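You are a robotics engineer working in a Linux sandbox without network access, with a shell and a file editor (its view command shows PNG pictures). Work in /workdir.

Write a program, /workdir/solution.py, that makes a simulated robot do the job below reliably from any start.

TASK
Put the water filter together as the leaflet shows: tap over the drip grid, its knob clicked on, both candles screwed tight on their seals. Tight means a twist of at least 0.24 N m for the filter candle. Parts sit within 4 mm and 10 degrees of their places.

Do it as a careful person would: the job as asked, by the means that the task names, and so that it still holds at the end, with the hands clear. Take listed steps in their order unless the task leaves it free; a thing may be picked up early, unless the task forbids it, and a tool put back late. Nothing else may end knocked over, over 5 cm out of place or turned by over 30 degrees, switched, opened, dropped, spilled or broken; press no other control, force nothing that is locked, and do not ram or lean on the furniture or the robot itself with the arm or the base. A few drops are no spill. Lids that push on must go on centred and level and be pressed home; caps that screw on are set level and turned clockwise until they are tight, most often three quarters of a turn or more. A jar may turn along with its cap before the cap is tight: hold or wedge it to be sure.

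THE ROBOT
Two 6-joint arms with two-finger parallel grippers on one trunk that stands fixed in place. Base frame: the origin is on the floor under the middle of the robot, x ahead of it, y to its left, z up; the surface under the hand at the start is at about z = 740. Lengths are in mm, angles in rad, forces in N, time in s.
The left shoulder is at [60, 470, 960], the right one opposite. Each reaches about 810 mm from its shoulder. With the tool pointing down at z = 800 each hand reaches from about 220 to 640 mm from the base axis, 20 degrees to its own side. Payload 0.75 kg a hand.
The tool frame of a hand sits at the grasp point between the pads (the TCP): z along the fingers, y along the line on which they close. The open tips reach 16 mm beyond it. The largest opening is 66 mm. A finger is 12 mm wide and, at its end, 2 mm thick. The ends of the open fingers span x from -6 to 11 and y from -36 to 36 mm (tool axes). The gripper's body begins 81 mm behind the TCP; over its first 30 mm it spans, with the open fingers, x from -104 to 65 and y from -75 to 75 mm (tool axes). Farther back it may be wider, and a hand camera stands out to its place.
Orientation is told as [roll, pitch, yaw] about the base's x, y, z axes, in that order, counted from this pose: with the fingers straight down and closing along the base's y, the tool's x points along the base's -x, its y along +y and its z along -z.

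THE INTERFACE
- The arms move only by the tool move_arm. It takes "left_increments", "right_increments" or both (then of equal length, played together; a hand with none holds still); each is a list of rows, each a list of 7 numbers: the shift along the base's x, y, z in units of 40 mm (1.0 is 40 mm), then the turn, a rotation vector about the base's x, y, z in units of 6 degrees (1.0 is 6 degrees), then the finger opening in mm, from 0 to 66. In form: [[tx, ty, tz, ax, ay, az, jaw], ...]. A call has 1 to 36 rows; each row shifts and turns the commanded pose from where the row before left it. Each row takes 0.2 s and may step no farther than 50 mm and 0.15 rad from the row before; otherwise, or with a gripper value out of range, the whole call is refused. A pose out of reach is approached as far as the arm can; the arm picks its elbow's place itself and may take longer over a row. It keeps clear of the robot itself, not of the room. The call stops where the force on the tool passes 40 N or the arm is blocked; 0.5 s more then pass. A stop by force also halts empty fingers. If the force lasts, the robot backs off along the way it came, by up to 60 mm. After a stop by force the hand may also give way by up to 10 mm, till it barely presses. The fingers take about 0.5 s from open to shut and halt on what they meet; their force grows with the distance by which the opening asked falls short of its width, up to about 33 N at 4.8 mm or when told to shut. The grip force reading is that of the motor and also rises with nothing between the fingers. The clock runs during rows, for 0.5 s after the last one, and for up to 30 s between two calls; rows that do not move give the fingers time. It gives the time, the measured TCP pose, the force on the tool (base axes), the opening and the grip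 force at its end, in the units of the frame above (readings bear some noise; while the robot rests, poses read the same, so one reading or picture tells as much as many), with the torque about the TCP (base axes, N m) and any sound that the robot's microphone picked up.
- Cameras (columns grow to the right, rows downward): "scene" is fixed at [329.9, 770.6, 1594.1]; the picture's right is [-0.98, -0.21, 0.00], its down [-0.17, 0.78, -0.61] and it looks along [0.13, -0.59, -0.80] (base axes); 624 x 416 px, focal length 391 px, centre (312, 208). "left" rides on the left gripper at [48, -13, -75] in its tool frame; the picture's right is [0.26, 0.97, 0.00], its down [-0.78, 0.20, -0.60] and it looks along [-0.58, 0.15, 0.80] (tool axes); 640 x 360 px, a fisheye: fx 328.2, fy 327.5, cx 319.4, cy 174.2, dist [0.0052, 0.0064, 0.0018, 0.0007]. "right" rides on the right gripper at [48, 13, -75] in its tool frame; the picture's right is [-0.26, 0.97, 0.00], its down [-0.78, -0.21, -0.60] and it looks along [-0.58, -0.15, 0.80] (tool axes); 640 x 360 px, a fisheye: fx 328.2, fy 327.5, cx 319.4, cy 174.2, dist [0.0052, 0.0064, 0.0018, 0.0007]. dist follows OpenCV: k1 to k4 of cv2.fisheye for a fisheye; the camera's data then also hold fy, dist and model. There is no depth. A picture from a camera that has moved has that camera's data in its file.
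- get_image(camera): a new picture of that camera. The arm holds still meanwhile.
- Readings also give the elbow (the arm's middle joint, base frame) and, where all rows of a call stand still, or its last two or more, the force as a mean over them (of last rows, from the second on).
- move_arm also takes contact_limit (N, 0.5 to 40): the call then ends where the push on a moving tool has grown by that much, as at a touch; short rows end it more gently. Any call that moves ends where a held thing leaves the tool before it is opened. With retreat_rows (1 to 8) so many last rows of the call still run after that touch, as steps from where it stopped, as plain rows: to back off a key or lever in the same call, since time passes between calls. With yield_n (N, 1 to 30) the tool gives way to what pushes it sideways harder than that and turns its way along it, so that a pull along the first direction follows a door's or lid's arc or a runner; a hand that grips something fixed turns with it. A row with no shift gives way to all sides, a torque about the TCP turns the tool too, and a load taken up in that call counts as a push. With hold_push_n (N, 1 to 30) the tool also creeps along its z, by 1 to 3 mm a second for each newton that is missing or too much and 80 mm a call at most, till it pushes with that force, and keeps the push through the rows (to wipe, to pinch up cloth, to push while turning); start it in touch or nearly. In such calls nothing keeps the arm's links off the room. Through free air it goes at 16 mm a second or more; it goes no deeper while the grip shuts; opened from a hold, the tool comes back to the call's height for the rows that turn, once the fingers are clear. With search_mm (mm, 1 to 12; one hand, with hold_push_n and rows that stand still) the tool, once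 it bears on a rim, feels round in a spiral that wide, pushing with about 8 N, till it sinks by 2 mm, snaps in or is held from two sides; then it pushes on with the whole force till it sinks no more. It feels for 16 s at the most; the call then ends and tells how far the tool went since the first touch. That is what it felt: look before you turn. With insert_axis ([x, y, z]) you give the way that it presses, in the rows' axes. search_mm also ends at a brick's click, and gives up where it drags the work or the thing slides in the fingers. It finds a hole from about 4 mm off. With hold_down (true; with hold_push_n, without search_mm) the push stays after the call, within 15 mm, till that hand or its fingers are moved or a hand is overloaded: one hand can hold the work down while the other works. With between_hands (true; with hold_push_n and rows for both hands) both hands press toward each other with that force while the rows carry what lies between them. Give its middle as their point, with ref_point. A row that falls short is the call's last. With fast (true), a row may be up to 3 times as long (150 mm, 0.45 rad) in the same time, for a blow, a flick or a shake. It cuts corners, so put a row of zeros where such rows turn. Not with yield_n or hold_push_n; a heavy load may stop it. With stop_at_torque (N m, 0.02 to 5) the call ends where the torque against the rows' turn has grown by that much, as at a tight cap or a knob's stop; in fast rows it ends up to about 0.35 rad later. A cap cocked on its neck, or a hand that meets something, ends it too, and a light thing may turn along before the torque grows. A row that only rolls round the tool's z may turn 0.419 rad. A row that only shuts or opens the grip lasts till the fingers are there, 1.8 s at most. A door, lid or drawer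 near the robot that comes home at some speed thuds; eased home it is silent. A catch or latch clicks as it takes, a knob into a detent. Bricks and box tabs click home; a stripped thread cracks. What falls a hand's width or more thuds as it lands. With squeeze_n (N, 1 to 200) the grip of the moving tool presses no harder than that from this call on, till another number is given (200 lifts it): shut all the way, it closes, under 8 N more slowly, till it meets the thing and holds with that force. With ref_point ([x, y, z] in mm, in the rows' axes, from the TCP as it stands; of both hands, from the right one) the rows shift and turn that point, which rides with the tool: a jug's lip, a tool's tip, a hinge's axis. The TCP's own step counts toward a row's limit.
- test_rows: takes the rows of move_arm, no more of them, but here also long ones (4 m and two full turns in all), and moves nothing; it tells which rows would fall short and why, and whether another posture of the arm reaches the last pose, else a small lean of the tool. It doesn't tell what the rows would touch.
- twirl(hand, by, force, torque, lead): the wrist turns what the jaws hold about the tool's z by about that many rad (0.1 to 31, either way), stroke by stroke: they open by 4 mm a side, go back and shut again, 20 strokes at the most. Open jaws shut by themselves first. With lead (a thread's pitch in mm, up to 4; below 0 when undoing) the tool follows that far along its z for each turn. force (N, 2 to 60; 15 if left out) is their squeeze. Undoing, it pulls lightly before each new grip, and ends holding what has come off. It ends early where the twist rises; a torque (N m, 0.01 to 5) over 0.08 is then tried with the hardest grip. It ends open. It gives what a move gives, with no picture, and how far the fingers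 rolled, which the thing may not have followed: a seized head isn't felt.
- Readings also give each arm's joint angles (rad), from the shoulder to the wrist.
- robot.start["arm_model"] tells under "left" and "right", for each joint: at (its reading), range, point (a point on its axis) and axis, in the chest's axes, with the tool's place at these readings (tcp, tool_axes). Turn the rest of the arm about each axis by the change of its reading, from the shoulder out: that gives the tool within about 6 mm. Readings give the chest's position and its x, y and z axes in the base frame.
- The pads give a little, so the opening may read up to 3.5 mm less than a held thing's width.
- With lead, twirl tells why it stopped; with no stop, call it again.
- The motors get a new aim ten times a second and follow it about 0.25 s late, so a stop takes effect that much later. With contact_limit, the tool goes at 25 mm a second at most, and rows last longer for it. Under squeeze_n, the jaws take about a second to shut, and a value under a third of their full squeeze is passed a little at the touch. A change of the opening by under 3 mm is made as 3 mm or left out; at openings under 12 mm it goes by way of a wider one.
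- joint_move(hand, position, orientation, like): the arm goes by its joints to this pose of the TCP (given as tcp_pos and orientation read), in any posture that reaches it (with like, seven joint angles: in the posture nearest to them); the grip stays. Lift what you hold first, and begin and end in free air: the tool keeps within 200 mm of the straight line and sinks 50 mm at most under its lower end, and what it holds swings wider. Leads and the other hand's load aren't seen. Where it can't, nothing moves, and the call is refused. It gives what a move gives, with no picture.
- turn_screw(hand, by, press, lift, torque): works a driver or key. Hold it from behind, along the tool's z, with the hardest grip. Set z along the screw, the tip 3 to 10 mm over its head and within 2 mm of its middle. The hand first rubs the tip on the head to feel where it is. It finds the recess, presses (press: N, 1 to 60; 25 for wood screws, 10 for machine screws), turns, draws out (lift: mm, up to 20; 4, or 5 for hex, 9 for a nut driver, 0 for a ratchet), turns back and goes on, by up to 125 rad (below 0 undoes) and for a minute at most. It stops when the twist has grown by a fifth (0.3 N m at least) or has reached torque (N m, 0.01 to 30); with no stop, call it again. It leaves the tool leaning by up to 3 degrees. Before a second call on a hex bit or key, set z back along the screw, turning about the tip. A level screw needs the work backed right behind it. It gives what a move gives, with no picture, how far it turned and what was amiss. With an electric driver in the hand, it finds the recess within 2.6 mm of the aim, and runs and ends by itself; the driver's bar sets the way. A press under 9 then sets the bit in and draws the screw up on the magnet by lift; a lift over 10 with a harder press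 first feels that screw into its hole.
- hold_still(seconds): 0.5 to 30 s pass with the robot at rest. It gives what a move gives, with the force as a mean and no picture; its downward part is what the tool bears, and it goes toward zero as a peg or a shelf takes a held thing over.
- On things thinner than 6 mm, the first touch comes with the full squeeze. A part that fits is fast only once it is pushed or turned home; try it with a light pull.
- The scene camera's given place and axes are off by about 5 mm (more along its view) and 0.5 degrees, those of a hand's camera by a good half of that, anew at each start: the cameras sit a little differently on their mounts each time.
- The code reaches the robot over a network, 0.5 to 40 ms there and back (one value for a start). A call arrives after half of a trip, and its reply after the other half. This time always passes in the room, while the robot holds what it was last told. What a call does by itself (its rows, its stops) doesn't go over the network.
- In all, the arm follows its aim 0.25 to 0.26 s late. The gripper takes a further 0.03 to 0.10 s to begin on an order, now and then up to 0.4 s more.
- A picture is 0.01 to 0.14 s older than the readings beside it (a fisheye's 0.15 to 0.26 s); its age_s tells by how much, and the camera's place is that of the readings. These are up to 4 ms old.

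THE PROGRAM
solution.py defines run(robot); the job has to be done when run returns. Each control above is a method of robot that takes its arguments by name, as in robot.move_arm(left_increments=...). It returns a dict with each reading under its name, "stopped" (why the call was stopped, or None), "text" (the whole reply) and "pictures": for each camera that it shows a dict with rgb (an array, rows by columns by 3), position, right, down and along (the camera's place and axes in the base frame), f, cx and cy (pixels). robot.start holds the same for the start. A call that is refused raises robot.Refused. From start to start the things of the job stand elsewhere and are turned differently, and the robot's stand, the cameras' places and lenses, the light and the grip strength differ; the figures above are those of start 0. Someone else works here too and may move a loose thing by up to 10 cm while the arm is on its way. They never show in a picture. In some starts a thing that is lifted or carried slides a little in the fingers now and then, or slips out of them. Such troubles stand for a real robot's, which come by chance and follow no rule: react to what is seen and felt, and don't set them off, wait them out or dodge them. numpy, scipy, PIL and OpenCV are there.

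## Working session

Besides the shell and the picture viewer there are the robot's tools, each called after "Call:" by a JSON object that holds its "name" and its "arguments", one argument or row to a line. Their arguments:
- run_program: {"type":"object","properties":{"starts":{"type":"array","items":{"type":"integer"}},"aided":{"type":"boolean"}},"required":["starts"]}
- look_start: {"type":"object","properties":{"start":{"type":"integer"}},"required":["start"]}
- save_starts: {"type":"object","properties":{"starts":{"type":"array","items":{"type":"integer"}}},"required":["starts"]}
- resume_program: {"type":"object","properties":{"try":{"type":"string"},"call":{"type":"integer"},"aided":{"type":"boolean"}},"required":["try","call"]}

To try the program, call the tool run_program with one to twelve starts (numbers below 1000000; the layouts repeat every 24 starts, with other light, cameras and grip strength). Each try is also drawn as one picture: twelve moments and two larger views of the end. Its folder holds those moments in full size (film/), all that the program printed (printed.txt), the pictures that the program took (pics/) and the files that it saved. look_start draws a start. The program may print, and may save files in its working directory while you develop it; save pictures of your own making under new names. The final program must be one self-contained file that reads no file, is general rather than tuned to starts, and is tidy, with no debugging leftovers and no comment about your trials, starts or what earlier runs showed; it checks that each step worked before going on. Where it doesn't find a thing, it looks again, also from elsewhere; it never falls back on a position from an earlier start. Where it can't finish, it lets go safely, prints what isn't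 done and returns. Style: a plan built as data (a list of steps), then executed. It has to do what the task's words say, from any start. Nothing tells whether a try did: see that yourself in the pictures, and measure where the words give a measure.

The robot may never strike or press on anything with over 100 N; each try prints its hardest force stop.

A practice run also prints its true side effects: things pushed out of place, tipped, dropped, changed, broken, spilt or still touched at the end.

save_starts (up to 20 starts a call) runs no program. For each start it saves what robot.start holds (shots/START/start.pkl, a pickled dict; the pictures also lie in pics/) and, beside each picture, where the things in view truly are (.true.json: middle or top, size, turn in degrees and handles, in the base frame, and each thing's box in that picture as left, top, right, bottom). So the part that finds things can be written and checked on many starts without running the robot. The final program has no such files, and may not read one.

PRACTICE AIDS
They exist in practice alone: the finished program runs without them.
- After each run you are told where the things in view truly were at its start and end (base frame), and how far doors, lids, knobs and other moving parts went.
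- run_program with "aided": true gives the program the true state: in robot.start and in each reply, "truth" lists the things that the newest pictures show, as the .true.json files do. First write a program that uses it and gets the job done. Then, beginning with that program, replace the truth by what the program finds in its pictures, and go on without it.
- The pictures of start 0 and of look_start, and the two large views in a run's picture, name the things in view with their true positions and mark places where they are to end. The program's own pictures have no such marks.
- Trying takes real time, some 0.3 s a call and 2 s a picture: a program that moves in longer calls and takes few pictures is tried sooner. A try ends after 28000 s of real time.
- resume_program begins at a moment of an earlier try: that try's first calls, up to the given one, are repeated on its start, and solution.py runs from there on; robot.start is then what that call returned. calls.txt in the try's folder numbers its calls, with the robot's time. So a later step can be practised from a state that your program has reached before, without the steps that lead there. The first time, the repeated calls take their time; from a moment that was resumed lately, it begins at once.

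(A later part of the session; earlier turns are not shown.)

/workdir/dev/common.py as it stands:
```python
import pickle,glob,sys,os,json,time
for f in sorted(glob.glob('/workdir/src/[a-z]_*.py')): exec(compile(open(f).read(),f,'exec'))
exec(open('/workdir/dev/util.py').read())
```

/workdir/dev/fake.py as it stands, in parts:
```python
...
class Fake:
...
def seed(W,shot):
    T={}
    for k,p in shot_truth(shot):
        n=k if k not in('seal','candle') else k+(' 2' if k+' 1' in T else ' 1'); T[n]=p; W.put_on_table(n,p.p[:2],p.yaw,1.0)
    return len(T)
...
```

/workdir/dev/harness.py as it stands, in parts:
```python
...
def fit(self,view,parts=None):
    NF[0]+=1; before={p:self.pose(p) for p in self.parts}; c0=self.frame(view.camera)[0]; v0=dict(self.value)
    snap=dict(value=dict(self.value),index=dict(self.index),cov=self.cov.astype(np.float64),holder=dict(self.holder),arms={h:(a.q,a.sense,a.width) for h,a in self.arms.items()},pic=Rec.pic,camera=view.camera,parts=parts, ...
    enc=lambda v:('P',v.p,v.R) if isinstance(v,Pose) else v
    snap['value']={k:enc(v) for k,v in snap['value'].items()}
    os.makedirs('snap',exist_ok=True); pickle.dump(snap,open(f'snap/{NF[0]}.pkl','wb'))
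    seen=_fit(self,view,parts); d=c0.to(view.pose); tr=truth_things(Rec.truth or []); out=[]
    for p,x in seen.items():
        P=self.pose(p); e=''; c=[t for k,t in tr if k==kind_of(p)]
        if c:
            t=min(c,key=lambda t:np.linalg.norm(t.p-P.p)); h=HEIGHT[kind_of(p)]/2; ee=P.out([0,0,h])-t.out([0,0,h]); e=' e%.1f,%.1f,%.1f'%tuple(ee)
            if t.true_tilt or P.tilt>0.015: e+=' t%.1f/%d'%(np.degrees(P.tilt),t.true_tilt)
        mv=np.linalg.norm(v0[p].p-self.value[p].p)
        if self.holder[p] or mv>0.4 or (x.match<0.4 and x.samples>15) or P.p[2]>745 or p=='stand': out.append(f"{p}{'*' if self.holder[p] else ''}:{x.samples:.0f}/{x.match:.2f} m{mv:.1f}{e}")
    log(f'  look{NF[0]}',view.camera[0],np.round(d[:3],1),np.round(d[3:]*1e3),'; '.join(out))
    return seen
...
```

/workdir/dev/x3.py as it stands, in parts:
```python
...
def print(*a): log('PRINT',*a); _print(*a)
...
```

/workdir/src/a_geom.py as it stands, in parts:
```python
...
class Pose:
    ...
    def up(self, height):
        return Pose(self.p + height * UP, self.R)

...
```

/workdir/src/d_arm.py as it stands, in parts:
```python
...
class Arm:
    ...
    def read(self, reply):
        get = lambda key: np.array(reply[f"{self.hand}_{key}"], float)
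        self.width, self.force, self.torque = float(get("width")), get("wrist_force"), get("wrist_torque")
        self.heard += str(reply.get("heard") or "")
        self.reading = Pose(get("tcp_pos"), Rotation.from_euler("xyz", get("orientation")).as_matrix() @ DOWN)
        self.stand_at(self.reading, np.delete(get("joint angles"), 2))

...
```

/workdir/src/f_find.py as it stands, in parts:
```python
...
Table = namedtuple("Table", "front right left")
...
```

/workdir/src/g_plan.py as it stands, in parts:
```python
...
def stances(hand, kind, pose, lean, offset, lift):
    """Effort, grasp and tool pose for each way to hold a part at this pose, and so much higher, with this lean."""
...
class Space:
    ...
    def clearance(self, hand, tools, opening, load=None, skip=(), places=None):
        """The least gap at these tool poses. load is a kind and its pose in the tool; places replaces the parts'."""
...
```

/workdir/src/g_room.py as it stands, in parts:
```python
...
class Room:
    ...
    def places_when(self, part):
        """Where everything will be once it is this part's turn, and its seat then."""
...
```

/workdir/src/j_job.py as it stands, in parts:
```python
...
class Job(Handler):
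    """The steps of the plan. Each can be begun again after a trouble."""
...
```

```bash
cd /workdir; cat > dev/t8.py <<'EOF'
exec(open('/workdir/dev/fake.py').read())
r=Fake(0); s=Job(r); r.job=s; W=s.world; seed(W,0); s.room.table=Table(285,-548,750)
for part in ('seal 1','seal 2'):
  places,target=s.room.places_when(part)
  for drop in (1,5,9,14):
    best=[]
    for lean in (0,0.07,-0.07,0.13,-0.13,0.2,-0.2,0.26,-0.26):
        for c,g,t in stances('right','seal',target.up(drop),lean,0,30):
            best.append((round(s.space.clearance('right',[t,t.up(10),t.up(20)],39,skip=[part],places=places),1),round(c,1),round(g.bearing,2),lean))
    print(part,drop,sorted(best,reverse=True)[:5])
EOF
OMP_NUM_THREADS=1 python3 dev/t8.py | sed 's/np.float64//g'; cat dev/t5.py dev/ba.py | head -80
```

```text
seal 1 1 [((3.7), (1.3), 2.88, 0), ((3.7), (1.0), 3.14, 0), ((3.7), (0.2), 0.26, 0), ((3.7), (0.1), 0.0, 0), ((3.7), (0.0), 6.02, 0)]
seal 1 5 [((7.7), (1.0), 3.14, 0), ((7.4), (1.3), 2.88, -0.07), ((7.4), (1.0), 3.14, -0.07), ((7.3), (0.2), 0.26, 0.07), ((7.3), (0.1), 0.0, 0.07)]
seal 1 9 [((11.3), (0.1), 0.0, 0.07), ((11.0), (0.2), 0.26, 0.13), ((11.0), (0.1), 0.0, 0.13), ((11.0), (0.0), 6.02, 0.13), ((11.0), (0.0), 5.76, 0.13)]
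seal 1 14 [((12.7), (0.2), 0.26, 0.2), ((12.7), (0.2), 0.26, 0.13), ((12.7), (0.1), 0.0, 0.2), ((12.7), (0.1), 0.0, 0.13), ((12.7), (0.0), 6.02, 0.2)]
seal 2 1 [((3.7), (1.2), 2.88, 0), ((3.7), (0.9), 3.14, 0), ((3.7), (0.7), 3.4, 0), ((3.7), (0.1), 6.02, 0), ((3.7), (0.1), 0.0, 0)]
seal 2 5 [((7.7), (0.1), 0.0, 0), ((7.4), (0.1), 0.0, -0.07), ((7.4), (0.0), 6.02, -0.07), ((7.3), (1.4), 2.62, 0.07), ((7.3), (1.2), 2.88, 0.07)]
seal 2 9 [((11.3), (1.0), 3.14, 0.07), ((11.0), (1.4), 2.62, 0.13), ((11.0), (1.2), 2.88, 0.13), ((11.0), (1.0), 3.14, 0.13), ((11.0), (0.8), 3.4, 0.13)]
seal 2 14 [((12.7), (1.4), 2.62, 0.2), ((12.7), (1.4), 2.62, 0.13), ((12.7), (1.2), 2.88, 0.2), ((12.7), (1.2), 2.88, 0.13), ((12.7), (1.0), 3.14, 0.2)]
exec(open('/workdir/dev/fake.py').read())
KINDS=['stand']+[kind_of(p) for p in SEATS]
for shot in map(int,sys.argv[1:]):
    r=Fake(shot); arms={h:Arm(r,h) for h in SIDES}; W=World(r,arms); v=View(r.start['pictures']['scene']); v.camera='scene'; W.hide_robot(v)
    t=time.time(); c=Chart(v); F=search([c],KINDS,[],(SEARCH_X>240)&(SEARCH_X<790)&(SEARCH_Y>-560)&(SEARCH_Y<880)); T=shot_truth(shot); out=[]; left=list(T)
    for f in F:
        cand=[x for x in left if x[0]==f.kind and np.linalg.norm((x[1].p-f.pose.p)[:2])<28]
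        if cand:
            left.remove(cand[0]); dy=wrap(f.pose.yaw-cand[0][1].yaw) if f.kind in('stand','tap tank') else wrap(2*(f.pose.yaw-cand[0][1].yaw))/2 if f.kind=='candle tank' else 0
            if f.score<0.42 or abs(dy)>0.1: out.append(f'{f.kind} {f.score:.2f} y{dy:.2f}')
        else: out.append(f'FALSE {f.kind} {f.score:.2f} {f.pose.p[:2].round()}')
    miss=[f"{k}({v.open_at(v.pixels(p.out(HULLS[k]))).mean():.1f})" for k,p in left]
    print(shot,f'{time.time()-t:.1f}s','MISS',*miss,'|','; '.join(out),tuple(table_from([c.table_votes()])),flush=True)
exec(open('dev/calib.py').read())
import scipy.sparse as sp, scipy.sparse.linalg as spl
C={(c[0],c[2]):c for c in pickle.load(open('dev/cams.pkl','rb'))}
VS=[];TH={}
for run,s in (('runs/005_start0',0),('runs/007_start0',0),('runs/007_start1',1),('runs/007_start2',2)):
    th,vs=load(run,s); TH[s]=th
    for n,v in enumerate(vs):
        c=C.get((run,v.i))
        if c is None or v.i==0 or c[6][2]<150 or c[6][0]<0.35 or v.last[v.hand+'_width']<64: continue
        v.pose=Pose(c[4],c[5]); v.rgb=v.rgb.astype(np.float16); v.raw=None; v.f0=v.f.copy(); v.c0=v.centre.copy(); VS.append(v)
print(len(VS))
S0={k:list(v) for k,v in SHAPES.items()}
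idx={};sig=[]
def var(key,s):
    if key not in idx: idx[key]=len(sig); sig.append(s)
    return idx[key]
def gk(kind,k,ax,val): return ('g',kind,min(k,1) if kind=='candle tank' else k,ax,val)
for kind,sh in S0.items():
    for k,so in enumerate(sh):
        for r,z,_ in so.profile:
            var(gk(kind,k,'r',r),1e-4 if r==0 else 1.5); var(gk(kind,k,'z',z),1e-4 if z==0 else 1.5)
        var(gk(kind,k,'a',0),1.5 if so.at[0] else 1e-4)
for s in TH:
    for j in range(len(TH[s])):
        for a,sg in zip('xyw',(0.3,0.3,0.005)): var(('p',s,j,a),sg)
    for h in SIDE:
        for a,sg in zip(('f','cx','cy'),(0.01,2,2)): var(('i',s,h,a),sg)
NG=len(sig); x=np.zeros(NG); sig=np.array(sig)
def shapes():
    return {kind:[so._replace(profile=[(r+x[idx[gk(kind,k,'r',r)]]*(r>0),z+x[idx[gk(kind,k,'z',z)]]*(z>0),c) for r,z,c in so.profile],at=(so.at[0]+np.sign(so.at[0])*x[idx[gk(kind,k,'a',0)]],0)) for k,so in enumerate(sh)] for kind,sh in S0.items()}
for it,(span,sg) in enumerate(((7,2.0),(5,1.3),(4,0.9),(3,0.7),(3,0.6))):
    SH=shapes(); H=np.diag(1/sig**2); b=-x/sig**2; back=[]; tot=[]
    for v in VS:
        ii=[idx[('i',v.s,v.hand,a)] for a in ('f','cx','cy')]; v.f=v.f0*(1+x[ii[0]]); v.centre=v.c0+x[ii[1:]]
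        bodies=[(SH[k],p.moved([x[idx[('p',v.s,j,'x')]],x[idx[('p',v.s,j,'y')]],0],[0,0,x[idx[('p',v.s,j,'w')]]])) for j,(k,p) in enumerate(TH[v.s])]
        keep=v.rgb; v.rgb=keep.astype(np.float32); Js=[];Jc=[];rs=[];ws=[]
        for j,(kind,_) in enumerate(TH[v.s]):
            e=edges_of(v,bodies,j)
            if not len(e.uv): continue
            r,w=likeliest(*peaks(v,e,span),0*e.uv[:,0],sg); P=bodies[j][1]; W=P.out(e.points)
            T=twist_jacobian(v,v.pose.into(W),e.normal); gw=T[:,:3]@v.pose.R.T; gl=gw@P.R
            J=np.zeros((len(r),NG))
            J[:,idx[('p',v.s,j,'x')]]=gw[:,0]; J[:,idx[('p',v.s,j,'y')]]=gw[:,1]; J[:,idx[('p',v.s,j,'w')]]=np.cross(W-P.p,gw)[:,2]
            J[:,ii[0]]=((e.uv-v.centre)*e.normal).sum(1); J[:,ii[1:]]=e.normal
            for m,(k,c) in enumerate(e.source):
                k=int(k); i=int(c); t=c-i; so=S0[kind][k]; rad=e.points[m,:2]-SH[kind][k].at; rad/=np.hypot(*rad)
                for q,u in ((i,1-t),(i+1,t)):
                    if u>0: J[m,idx[gk(kind,k,'r',so.profile[q][0])]]+=u*gl[m,:2]@rad; J[m,idx[gk(kind,k,'z',so.profile[q][1])]]+=u*gl[m,2]
                J[m,idx[gk(kind,k,'a',0)]]=gl[m,0]*np.sign(so.at[0])
            Js.append(J);Jc.append(T);rs.append(r);ws.append(w)
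        v.rgb=keep; J=np.vstack(Js);T=np.vstack(Jc);r=np.concatenate(rs);w=np.concatenate(ws); tot.append((w.mean(),np.sqrt((w*r*r).sum()/w.sum()))); w=w/sg**2/4
        A=np.linalg.inv(T.T@(T*w[:,None])+np.diag([.01]*3+[100]*3)); B=T.T@(J*w[:,None]); c=T.T@(w*r)
        H+=J.T@(J*w[:,None])-B.T@A@B; b+=J.T@(w*r)-B.T@A@c; back.append((A,B,c)); v.cov=A
    d=np.linalg.solve(H,b)*1.3; x+=d
    for v,(A,B,c) in zip(VS,back):
        e=A@(c-B@d); v.pose=v.pose@Pose(e[:3],turn(e[3:])).inv()
    print(it,np.mean(tot,0),flush=True)
sd=np.sqrt(np.diag(np.linalg.inv(H)))
for kind in S0:
    print(kind,' '.join(f"{k[2]}{k[3]}{k[4]:g}:{k[4]+x[i]:.1f}" for k,i in idx.items() if k[0]=='g' and k[1]==kind and 1e-3<sd[i]<0.8))
print([(k[1:],round(x[i],4)) for k,i in idx.items() if k[0]=='i'])
pickle.dump(([(v.run,v.s,v.i,v.hand,v.pose.p,v.pose.R,(0.5,0.5,999),v.cov) for v in VS]),open('dev/cams2.pkl','wb'))
pickle.dump({k:x[i] for k,i in idx.items()},open('dev/ba.pkl','wb'))
```

View /workdir/runs/021_start3/film.png

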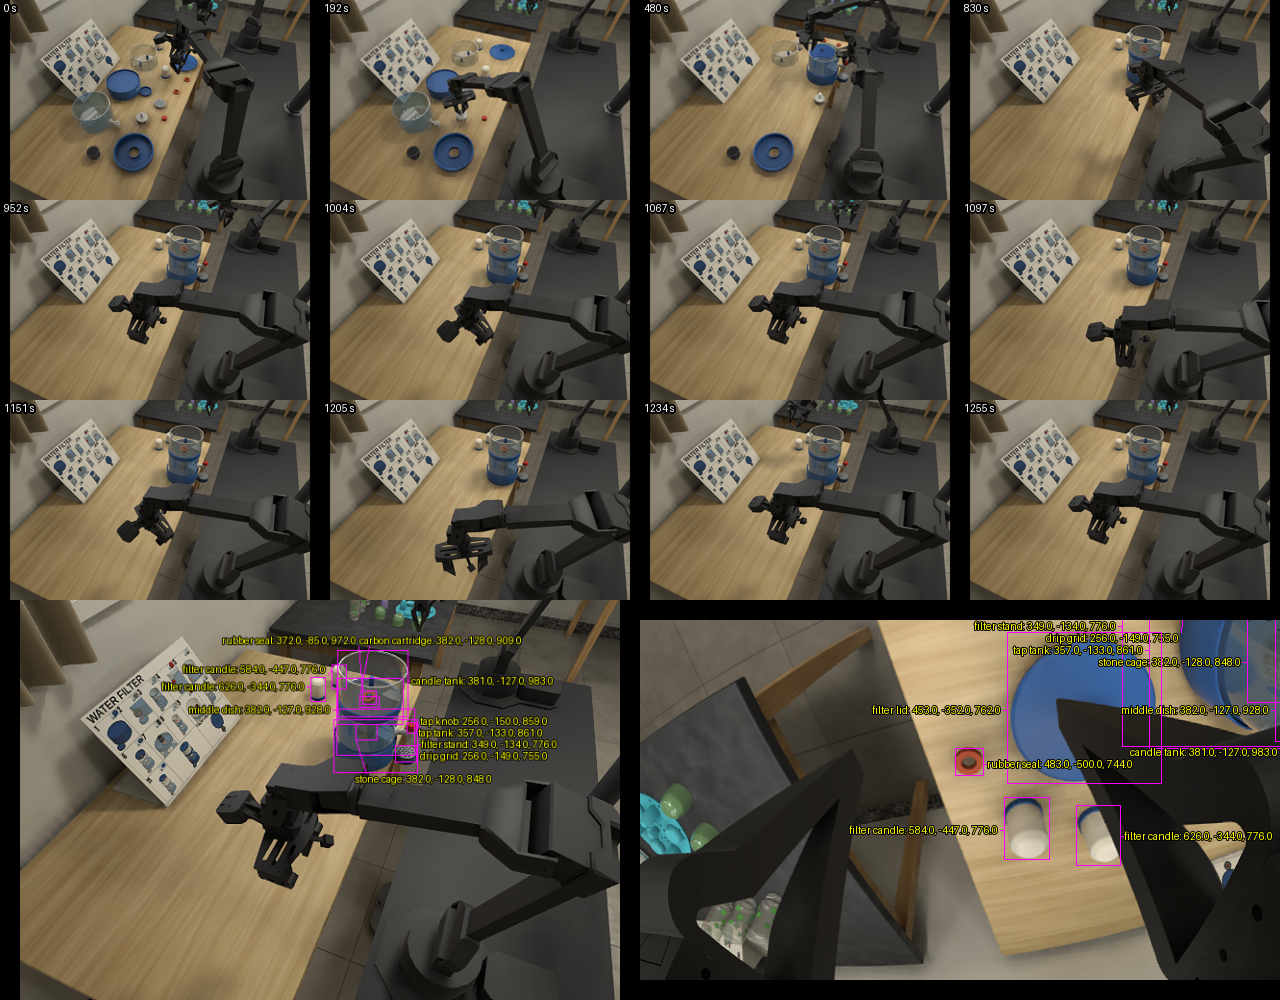

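```bash
cd /workdir; ls; wc -l src/*.py dev/*.py dev/*.sh; ls runs | tail -20
```

```text
__pycache__
dev
pics
runs
shots
solution.py
src
start0
    87 src/a_geom.py
    77 src/b_shapes.py
   269 src/c_vision.py
   153 src/d_arm.py
   285 src/e_world.py
   163 src/f_find.py
   233 src/g_plan.py
   174 src/g_room.py
   141 src/h_moves.py
   175 src/i_skills.py
   263 src/j_job.py
    33 dev/arm.py
    63 dev/ba.py
    25 dev/base.py
    41 dev/calib.py
     8 dev/cl.py
    22 dev/col.py
     3 dev/common.py
    26 dev/ctl.py
    31 dev/ctl2.py
    37 dev/ctl3.py
    17 dev/e1.py
    29 dev/e2.py
    20 dev/e3.py
    26 dev/e4.py
    17 dev/e5.py
    11 dev/errm.py
    33 dev/errm2.py
    11 dev/errm3.py
    19 dev/errm4.py
    39 dev/errm5.py
    53 dev/fake.py
    47 dev/fing.py
    11 dev/fitall.py
    81 dev/harness.py
    32 dev/kin.py
     9 dev/look.py
     2 dev/r.py
    11 dev/rect.py
    23 dev/t.py
    25 dev/t2.py
    12 dev/t3.py
    19 dev/t4.py
    13 dev/t5.py
     7 dev/t6.py
     9 dev/t7.py
    10 dev/t8.py
    11 dev/tab.py
    18 dev/top.py
    26 dev/util.py
    44 dev/x1.py
    40 dev/x2.py
    24 dev/x3.py
    10 dev/zoom.py
     2 dev/mk.sh
     4 dev/show.sh
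  3074 total
005_start0
006_start0
007_start0
007_start1
007_start2
008_start0
009_start0
010_start0
011_start0
012_start0
013_start0
014_start0
015_start0
016_start0
017_start0
018_start0
019_start0
020_start0
021_start2
021_start3
```

```bash
cd /workdir; cat src/a_geom.py src/b_shapes.py
```

```text
"""Assembles the gravity water filter in the order of its leaflet, with two arms and three cameras."""
from collections import namedtuple
from itertools import product

import cv2
import numpy as np
from scipy.linalg import block_diag
from scipy.optimize import linear_sum_assignment
from scipy.spatial import cKDTree
from scipy.spatial.transform import Rotation

UP = np.array([0.0, 0.0, 1.0])
TABLE = 740.0


# ---------------------------------------------------------------- poses

def turn(w):
    return Rotation.from_rotvec(w).as_matrix()


def turn_of(R):
    return Rotation.from_matrix(R).as_rotvec()


def about_y(a):
    c, s = np.cos(a), np.sin(a)
    return np.array([[c, 0, s], [0, 1, 0], [-s, 0, c]])


def about_z(a):
    c, s = np.cos(a), np.sin(a)
    return np.array([[c, -s, 0], [s, c, 0], [0, 0, 1]])


def wrap(a):
    return (a + np.pi) % (2 * np.pi) - np.pi


def unit(v):
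    return v / (np.linalg.norm(v, axis=-1, keepdims=True) + 1e-12)


def bearing(v):
    return float(np.arctan2(v[1], v[0]))


def level(a):
    return np.array([np.cos(a), np.sin(a), 0.0])


class Pose:
    """A rigid frame: origin p (mm) and axes R (columns)."""

    def __init__(self, p=(0, 0, 0), R=None):
        self.p = np.array(p, float)
        self.R = np.eye(3) if R is None else np.array(R, float)

    def __matmul__(self, other):
        return Pose(self.p + self.R @ other.p, self.R @ other.R)

    def inv(self):
        return Pose(-self.R.T @ self.p, self.R.T)

    def out(self, points):
        return np.asarray(points, float) @ self.R.T + self.p

    def into(self, points):
        return (np.asarray(points, float) - self.p) @ self.R

    def moved(self, shift, w=(0, 0, 0)):
        return Pose(self.p + shift, turn(w) @ self.R)

    def up(self, height):
        return Pose(self.p + height * UP, self.R)

    def to(self, other):
        """Shift and rotation vector that lead from this pose to the other."""
        return np.r_[other.p - self.p, turn_of(other.R @ self.R.T)]

    @property
    def yaw(self):
        return bearing(self.R[:, 0])

    @property
    def tilt(self):
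        return float(np.arccos(np.clip(self.R[2, 2], -1, 1)))


# ---------------------------------------------------------------- the parts' shapes

BLUE, WHITE, GREY, BLACK = (45, 80, 140), (195, 190, 180), (140, 143, 148), (36, 36, 36)
RED, ORANGE, WOOD, ICE, GLASS = (160, 38, 32), (175, 62, 35), (175, 145, 98), (135, 155, 168), (195, 195, 188)

# A solid of revolution. Its profile lists (radius, height, shows as a crease) from the top outward and down.
Solid = namedtuple("Solid", "colour profile at clear", defaults=((0.0, 0.0), False))

TAP, STUD = 128.3, 42.0
STUD_PROFILE = [(0, 41.4, 0), (4.6, 41.4, 0), (7.3, 36, 0), (7.3, 11, 1), (0, 11, 0)]

# A part's frame has its origin in the middle of its foot, and x towards its tray, tap or stud.
SHAPES = {
    "stand": [
        Solid(BLUE, [(0, 59, 0), (91, 59, 1), (91, 70, 1), (94, 70, 1), (94, 1, 1), (0, 1, 0)]),
        Solid(BLUE, [(0, 4.2, 0), (31.3, 4.2, 1), (31.3, 14.2, 1), (34.6, 14.2, 1), (34.6, 1, 1), (0, 1, 0)], (TAP, 0))],
    "grid": [Solid(GREY, [(0, 17, 0), (29.8, 17, 1), (29.8, 1, 1), (0, 1, 0)])],
    "tap tank": [
        Solid(ICE, [(85, 113, 1), (85, 117, 1), (88.4, 117, 1), (88.4, 113, 1), (85, 113, 0)]),
        Solid(WHITE, [(0, 57.5, 0), (3.6, 57.5, 0), (5, 55, 0), (5, 47.2, 0), (12, 47.2, 1), (12, 23.5, 1),
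                      (6, 23.5, 0), (6, 6, 1), (0, 6, 0)], (TAP, 0)),
        Solid(WHITE, [(0, 33.2, 0), (3, 33.2, 0), (4.4, 30.6, 0), (4.4, 18, 0), (0, 18, 0)]),
        Solid(ICE, [(0, 4, 0), (85, 4, 0), (85, 113, 0), (88, 113, 0), (88, 0, 0), (0, 0, 0)], clear=True)],
    "knob": [Solid(RED, [(0, 16, 0), (12.6, 16, 1), (12.6, 1, 1), (0, 1, 0)])],
    "cage": [Solid(WHITE, [(0, 66.8, 0), (6.9, 66.8, 1), (6.9, 32.6, 0), (29, 32.6, 1), (29, 1, 1), (0, 1, 0)])],
    "dish": [Solid(BLUE, [(24.3, 0.5, 1), (24.3, 15.8, 1), (28, 15.8, 1), (28, 12.3, 0), (82.6, 12.3, 1), (82.6, 31.2, 1),
                          (89.6, 31.2, 1), (89.6, 7.6, 1), (82.2, 7.6, 0), (82.2, 0.5, 0), (24.3, 0.5, 0)])],
    "cartridge": [Solid(BLACK, [(0, 49, 0), (26.8, 49, 1), (26.8, 43.8, 1), (22.7, 43.8, 0), (22.7, 1, 0), (0, 1, 0)])],
    "candle tank": [
        Solid(GLASS, [(85, 91.3, 1), (85, 95, 1), (88.6, 95, 1), (88.6, 91.3, 1), (85, 91.3, 0)]),
        Solid(BLUE, STUD_PROFILE, (STUD, 0)),
        Solid(BLUE, STUD_PROFILE, (-STUD, 0)),
        Solid(GLASS, [(0, 11, 0), (85, 11, 0), (85, 91, 0), (88, 91, 0), (88, 0, 0), (0, 0, 0)], clear=True)],
    "seal": [Solid(ORANGE, [(8.7, 0.5, 1), (8.7, 9, 1), (16.9, 9, 1), (16.9, 0.5, 1), (8.7, 0.5, 0)])],
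    "candle": [
        Solid(WHITE, [(0, 71.1, 0), (14, 71.1, 0), (18, 68.9, 0), (21.2, 65.4, 0), (24.6, 60.2, 0), (24.6, 9.7, 0),
                      (0, 9.7, 0)]),
        Solid(BLUE, [(24.6, 9.7, 1), (27, 9.7, 0), (27, 1, 1), (0, 1, 0)])],
    "lid": [Solid(BLUE, [(0, 44.8, 0), (14, 44.8, 1), (14, 19.3, 1), (88, 13.2, 0), (89.9, 11.6, 0), (89.9, 9.8, 1),
                         (83.9, 9.8, 0), (83.9, 1, 0), (0, 1, 0)])],
}
RADIUS = {kind: max(c[0] for s in shape for c in s.profile) for kind, shape in SHAPES.items()}
EXTENT = {kind: max(abs(s.at[0]) + c[0] for s in shape for c in s.profile) for kind, shape in SHAPES.items()}
HEIGHT = {kind: max(c[1] for s in shape for c in s.profile) for kind, shape in SHAPES.items()}


def kind_of(part):
    return part.rstrip(" 12")


def hull_points(kind):
    """Points that stake out a part's surface."""
    points = []
    for solid in SHAPES[kind]:
        rz = np.array(solid.profile, float)[:, :2]
        for a, b in zip(rz, rz[1:]):
            for r, z in np.linspace(a, b, int(np.linalg.norm(b - a) / 30) + 1, endpoint=False):
                t = np.linspace(0, 2 * np.pi, int(r / 3) + 1, endpoint=False)
                points.append(np.column_stack([solid.at[0] + r * np.cos(t), solid.at[1] + r * np.sin(t), z + 0 * t]))
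    points = np.vstack(points)
    return points[np.unique(np.round(points / 9), axis=0, return_index=True)[1]]


def distance_to(kind, points):
    """Signed distance from points in a part's frame to its surface."""
    best = np.full(len(points), np.inf)
    for solid in SHAPES[kind]:
        a = np.array(solid.profile, float)[:, :2]
        run = np.roll(a, -1, 0) - a
        d = np.column_stack([np.hypot(*(points[:, :2] - solid.at).T) + 1e-6, points[:, 2]])[:, None] - a
        t = np.clip((d * run).sum(2) / ((run * run).sum(1) + 1e-9), 0, 1)
        crossed = ((d[..., 1] < 0) != (d[..., 1] < run[:, 1])) & (d[..., 0] < d[..., 1] * run[:, 0] / (run[:, 1] + 1e-9))
        gap = np.linalg.norm(d - t[..., None] * run, axis=2).min(1)
        best = np.minimum(best, np.where(crossed.sum(1) % 2, -gap, gap))
    return best
```

```bash
cd /workdir; cat src/c_vision.py
```

```text
# ---------------------------------------------------------------- pictures

class View:
    """A picture with its lens and the pose of its camera (x right, y down, z along the view)."""

    def __init__(self, picture):
        self.rgb = cv2.GaussianBlur(np.asarray(picture["rgb"], np.float32), (0, 0), 0.6)
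        self.f = np.array([picture["f"], picture.get("fy", picture["f"])], float)
        self.centre = np.array([picture["cx"], picture["cy"]], float) - 0.5
        self.dist = np.array(picture["dist"], float) if picture.get("model") == "fisheye" else None
        axes = np.column_stack([picture["right"], picture["down"], picture["along"]])
        self.pose = Pose(picture["position"], Rotation.from_matrix(axes).as_matrix())
        self.free, self.camera = np.ones(self.rgb.shape[:2], np.uint8), None

    def lens(self, q):
        """Pixels of points that are given in the camera's frame."""
        if self.dist is None:
            return q[..., :2] / np.maximum(q[..., 2:], 1.0) * self.f + self.centre
        r = np.hypot(q[..., 0], q[..., 1]) + 1e-9
        t = np.arctan2(r, q[..., 2])
        k, u = self.dist, t * t
        bent = t * (1 + u * (k[0] + u * (k[1] + u * (k[2] + u * k[3]))))
        return q[..., :2] * (bent / r)[..., None] * self.f + self.centre

    def pixels(self, points):
        return self.lens(self.pose.into(points))

    def sample(self, image, uv, outside=None):
        """Values of an image at the pixels uv (rows by columns by 2)."""
        uv = np.clip(uv, -50, 5000).astype(np.float32)
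        if outside is None:
            return cv2.remap(image, uv, None, cv2.INTER_LINEAR, borderMode=cv2.BORDER_REPLICATE)
        return cv2.remap(image, uv, None, cv2.INTER_NEAREST, borderMode=cv2.BORDER_CONSTANT, borderValue=outside)

    def open_at(self, uv):
        """Whether these pixels lie in the picture and clear of the robot."""
        return self.sample(self.free, uv[None], 0)[0] > 0 if len(uv) else np.zeros(0, bool)


def outline(shape, eye, pitch):
    """Creases and contours of a shape as seen from eye, about one sample for each pitch (rad) of the view.

    A row holds point, tangent, a direction across the edge, solid, profile corner, and the face seen on either side.
    """
    rows = []
    for k, solid in enumerate(shape):
        if solid.clear:
            continue
        rz = np.array(solid.profile, float)[:, :2]
        run = np.diff(rz, axis=0)
        normal = unit(np.column_stack([-run[:, 1], run[:, 0]]))
        base = np.array([*solid.at, 0.0])
        e = eye - base
        far, side = np.hypot(e[0], e[1]), bearing(e)
        closed = np.allclose(rz[0], rz[-1])
        for i, (r, z) in enumerate(rz[:-1]):
            step = pitch * np.hypot(far, e[2] - z)
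            if r > 0:
                a = np.linspace(0, 2 * np.pi, int(np.clip(2 * np.pi * r / step, 8, 160)), endpoint=False) + 0.1
                c, s = np.cos(a), np.sin(a)
                before, after = normal[i - 1] if i or closed else normal[i], normal[i]
                facing = np.array([n[0] * (far * np.cos(a - side) - r) + n[1] * (e[2] - z) > 0 for n in (before, after)])
                convex = before[0] * after[1] - before[1] * after[0] < 0
                keep = (facing[0] != facing[1]) & convex | facing.all(0) & bool(solid.profile[i][2])
                contour = facing[0] != facing[1]
                along = np.where(facing[1][:, None], -unit(run[i]), unit(run[i - 1]))
                inner = np.where(facing[1], after[1], before[1])
                rows.append(np.column_stack([
                    base[0] + r * c, base[1] + r * s, z + 0 * c, -s, c, 0 * c,
                    along[:, 0] * c, along[:, 0] * s, along[:, 1],
                    k + 0 * c, i + 0 * c, inner, np.where(contour, np.nan, before[1])])[keep])
            n, length = normal[i], np.linalg.norm(run[i])
            cos = (r - n[1] / n[0] * (e[2] - z)) / max(far, 1e-6) if n[0] > 0.3 else 2
            if abs(cos) < 1 and length > 2.5:
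                m = int(np.clip(length / step, 1, 16))
                t = np.tile((np.arange(m) + 0.5) / m, 2)
                a = side + np.repeat([-1, 1], m) * np.arccos(cos)
                c, s, d = np.cos(a), np.sin(a), run[i] / length
                rr = r + t * run[i, 0]
                rows.append(np.column_stack([
                    base[0] + rr * c, base[1] + rr * s, z + t * run[i, 1], d[0] * c, d[0] * s, d[1] + 0 * c,
                    n[0] * c, n[0] * s, n[1] + 0 * c, k + 0 * c, i + t, n[1] + 0 * c, np.nan * c]))
    return np.vstack(rows)


def cast(shape, eye, rays, beyond):
    """Where rays from eye first meet the shape after the given distances: distance, and colour there."""
    best, colour = np.full(len(rays), np.inf), np.zeros((len(rays), 3))
    for solid in shape:
        rz = np.array(solid.profile, float)[:, :2]
        e = eye - np.array([*solid.at, 0.0])
        middle = np.array([0, 0, rz[:, 1].mean()]) - e
        ball = np.hypot(rz[:, 0], rz[:, 1] - rz[:, 1].mean()).max()
        near = np.flatnonzero(middle @ middle - (rays @ middle) ** 2 < ball * ball)
        if solid.clear or not len(near):
            continue
        d = rays[near]
        dd, ed, ee = (d[:, :2] ** 2).sum(1)[:, None], (d[:, :2] @ e[:2])[:, None], e[:2] @ e[:2]
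        r0, z0, (dr, dz) = rz[:-1, 0], rz[:-1, 1], np.diff(rz, axis=0).T
        flat = np.abs(dz) < 1e-6
        slope = np.where(flat, 0, dr / np.where(flat, 1, dz))
        u, v = r0 + slope * (e[2] - z0), slope * d[:, 2:]
        a, b, c = dd - v * v + 1e-12, ed - u * v, ee - u * u
        root = np.sqrt(np.maximum(b * b - a * c, 0))
        for sign in (-1, 1):
            t = np.where(flat, (z0 - e[2]) / (d[:, 2:] + 1e-12), (-b + sign * root) / a)
            r = np.sqrt(np.maximum(ee + t * (2 * ed + t * dd), 0))
            s = np.where(flat, (r - r0) / (dr + 1e-12), (e[2] + t * d[:, 2:] - z0) / (dz + 1e-12))
            t = np.where((flat | (root > 0)) & (s >= 0) & (s <= 1) & (t > beyond[near, None]), t, np.inf).min(1)
            nearer = near[t < best[near]]
            best[near] = np.minimum(best[near], t)
            colour[nearer] = solid.colour
    return best, colour


Edges = namedtuple("Edges", "points uv normal inside outside source")


def edges_of(view, bodies, index, pitch=0.013):
    """The visible edge samples of bodies[index], with the colours to expect on either side of them."""
    shape, pose = bodies[index]
    eye = view.pose.p
    o = outline(shape, pose.into(eye), pitch)
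    o = o[view.open_at(view.pixels(pose.out(o[:, :3])))]
    points = pose.out(o[:, :3])
    depth = np.linalg.norm(points - eye, axis=1)
    rays = (points - eye) / depth[:, None]
    uv = view.pixels(points)
    tangent = unit(view.pixels(pose.out(o[:, :3] + 0.1 * o[:, 3:6])) - uv)
    normal = np.column_stack([-tangent[:, 1], tangent[:, 0]])
    normal *= np.where(((view.pixels(pose.out(o[:, :3] + 0.1 * o[:, 6:9])) - uv) * normal).sum(1) < 0, -1, 1)[:, None]
    seen, back, behind = np.ones(len(o), bool), np.full(len(o), np.inf), np.tile(np.array(WOOD, float), (len(o), 1))
    for other, place in bodies if len(o) else ():
        start, ways = place.into(eye), rays @ place.R
        if (np.linalg.norm(np.cross(ways, start - 50 * UP), axis=1) > 175).all():
            continue
        seen &= cast(other, start, ways, 0 * depth)[0] > depth - 1.5
        t, colour = cast(other, start, ways, depth + 1.5)
        behind[t < back], back = colour[t < back], np.minimum(back, t)
    own = np.array([solid.colour for solid in shape], float)[o[:, 9].astype(int)]
    crease = np.isfinite(o[:, 12])
    inside = own * (0.7 + 0.3 * o[:, 11:12])
    outside = np.where(crease[:, None], own * (0.7 + 0.3 * np.nan_to_num(o[:, 12:13])), behind)
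    return Edges(*(a[seen] for a in (o[:, :3], uv, normal, inside, outside, o[:, 9:11])))


def responses(view, e, span):
    """How well each place within span pixels across an edge sample looks like that edge, and the gradient there."""
    t = np.arange(-span - 2, span + 3)
    line = e.uv[:, None] + t[None, :, None] * e.normal[:, None]
    aside = e.normal[:, None, ::-1] * [-1.5, 1.5]
    p = sum(view.sample(view.rgb, line + k * aside) for k in (-1, 0, 1)) / 3
    gradient = np.linalg.norm(p[:, 3:-1] - p[:, 1:-3], axis=2)
    strength = (gradient / (p[:, 2:-2].mean(2) + 25)) ** 2
    log = np.log(p + 10)
    seen, want = log[:, 4:] - log[:, :-4], (np.log(e.outside + 10) - np.log(e.inside + 10))[:, None]
    light, want_light = seen.mean(2), want.mean(2)
    hue, want_hue = seen - light[..., None], want - want_light[..., None]
    size = (want_hue ** 2).sum(2)
    agree = np.where(size > 0.02, np.clip((hue * want_hue).sum(2) / (0.25 * size + 1e-9), 0.02, 1),
                     np.exp(-(hue ** 2).sum(2) / 0.1))
    agree *= np.where((np.abs(want_light) > np.where(size > 0.02, 0.6, 0.15)) & (light * want_light < 0), 0.25, 1)
    free = view.sample(view.free, line[:, 2:-2], 0)
    return strength / (strength + 0.08 ** 2) * agree * free, gradient


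def peaks(view, e, span, count=3):
    """The best candidates for each edge sample: offsets along its normal (pixels) and their strengths."""
    score, g = responses(view, e, span)
    a, b, c = g[:, :-2], g[:, 1:-1], g[:, 2:]
    score = np.where((b > a) & (b >= c), score[:, 1:-1], 0)
    offset = np.arange(1 - span, span) + np.clip(0.5 * (a - c) / (a - 2 * b + c - 1e-6), -0.5, 0.5)
    best = np.argsort(-score, axis=1)[:, :count]
    return np.take_along_axis(offset, best, 1), np.take_along_axis(score, best, 1)


def likeliest(offsets, strengths, shift, sigma):
    """For edge samples now shifted so far: the residual towards their candidates, and its weight (0 to 1)."""
    r = offsets - shift[..., None]
    w = strengths * np.exp(-0.5 * (r / sigma) ** 2)
    total = w.sum(-1)
    return (w * r).sum(-1) / (total + 1e-9), total / (total + 0.15)


def twist_jacobian(view, q, normal):
    """How far points q (camera frame) move along their image normals for a shift and a turn in that frame."""
    uv = view.lens(q)
    g = np.column_stack([((view.lens(q + 0.01 * d) - uv) * normal).sum(1) / 0.01 for d in np.eye(3)])
    return np.hstack([g, np.cross(q, g)])


# ---------------------------------------------------------------- the hands in a picture

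# Edges of one finger (ends, where to sample, which side is dark), and convex pieces of it; y counts from its pad.
FINGER_EDGES = [((8.41, -0.06, 16), (-1.31, -0.06, 16), np.linspace(0.25, 0.75, 4), 1),
                ((-1.31, -0.06, 16), (-20.93, 5.38, -38), np.linspace(0.06, 0.9, 24), 1),
                ((8.41, 2.29, 16), (19.27, 25.46, -38), np.linspace(0.06, 0.85, 24), -1)]
FINGER_HULLS = [
    [(8.4, 0, 16), (-1.3, 0, 16), (8.4, 2.3, 16), (-21, 5.4, -38), (19.3, 5.4, -38), (19.3, 25.5, -38)],
    [(-21, 5.4, -38), (19, 5.4, -38), (19, 25.5, -38), (-35, 9, -76), (18, 9, -76), (18, 33, -76)],
    [(15.5 + 10.5 * np.cos(a), y, -50 + 10.5 * np.sin(a)) for a in np.arange(12) * np.pi / 6 for y in (6, 31)]]
PALM_HULLS = [[(x, y, z) for x in (-45, 65) for y in (-75, 75) for z in (-81, -135)],
              [(x, y, z) for x in (-115, -40) for y in (-35, 35) for z in (-75, -150)]]


def nominal_mount(side):
    along, right = np.array([-0.577, 0.153 * side, 0.802]), np.array([0.2565 * side, 0.9666, 0])
    axes = np.column_stack([right, np.cross(along, right), along])
    return Pose([48, -13 * side, -75], Rotation.from_matrix(axes).as_matrix())


def on_fingers(points, opening):
    """Points of one finger, on both fingers in the tool's frame."""
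    return [(np.array(points, float) + [0, opening / 2, 0]) * [1, side, 1] for side in (-1, 1)]


def finger_hulls(opening):
    return [hull for piece in FINGER_HULLS for hull in on_fingers(piece, opening)]


def limb_hull(a, b, radius):
    u = unit(np.cross(b - a, [0.3, 0.9, 0.1]))
    v = np.cross(unit(b - a), u)
    return np.array([end + radius * (np.cos(t) * u + np.sin(t) * v) for end in (a, b) for t in np.arange(8) * np.pi / 4])


def blank_out(view, hulls, margin):
    """Marks the picture as not free wherever these convex bodies cover it."""
    mask = np.ones_like(view.free)
    for hull in hulls:
        corners = view.pose.into(hull)
        if corners[:, 2].max() < 2:
            continue
        corners[:, 2] = np.maximum(corners[:, 2], 1.0)
        ring = corners[cv2.convexHull((corners[:, :2] / corners[:, 2:]).astype(np.float32), returnPoints=False)[:, 0]]
        dense = np.vstack([np.linspace(a, b, 8) for a, b in zip(unit(ring), unit(np.roll(ring, -1, 0)))]) * 1000
        cv2.fillPoly(mask, [np.round(np.clip(view.lens(dense), -9000, 9000)).astype(np.int32)], 0)
    view.free &= cv2.erode(mask, cv2.getStructuringElement(cv2.MORPH_ELLIPSE, (2 * margin + 1,) * 2))


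def fit_mount(view, mount, opening):
    """The pose of a hand's camera in its tool frame, from the outlines of the dark fingers."""
    points, tangents = [], []
    for a, b, where, dark in FINGER_EDGES:
        for side, (p, q) in zip((-1, 1), on_fingers([a, b], opening)):
            points.append(p + where[:, None] * (q - p))
            tangents.append(np.tile(unit(q - p) * side * dark, (len(where), 1)))
    points, tangents, nominal = np.vstack(points), np.vstack(tangents), mount
    prior = np.diag(1 / np.array([2.5, 2.5, 2.5, 0.0035, 0.0035, 0.0035]) ** 2)
    for span in (22, 16, 8, 4, 3):
        uv = view.lens(mount.into(points))
        along = unit(view.lens(mount.into(points + 0.1 * tangents)) - uv)
        normal = np.column_stack([-along[:, 1], along[:, 0]])
        line = uv[:, None] + np.arange(-span - 2, span + 3)[None, :, None] * normal[:, None]
        light = sum(view.sample(view.rgb, line + k * along[:, None]) for k in (-2, 0, 2)).mean(2) / 3
        rise = light[:, 2:] - light[:, :-2]
        i = rise[:, 1:-1].argmax(1) + 1
        a, b, c = (rise[np.arange(len(i)), i + k] for k in (-1, 0, 1))
        found = uv + normal * (i - span - 1 + np.clip(0.5 * (a - c) / (a - 2 * b + c - 1e-9), -1, 1))[:, None]
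        clear = (b > 12) & view.open_at(uv + 8 * normal) & view.open_at(uv - 8 * normal)
        for k in range(6):
            q, scale = mount.into(points), max(0.3, span / 4 / (k + 1))
            r, J = ((view.lens(q) - found) * normal).sum(1), -twist_jacobian(view, q, normal)
            w, off = clear / (scale ** 2 + r * r), nominal.inv() @ mount
            d = -np.linalg.solve(J.T @ (J * w[:, None]) + prior, J.T @ (w * r) + prior @ np.r_[off.p, turn_of(off.R)])
            mount = mount @ Pose(d[:3], turn(d[3:]))
    return mount, float((clear & (np.abs(r) < 0.8)).mean())
```

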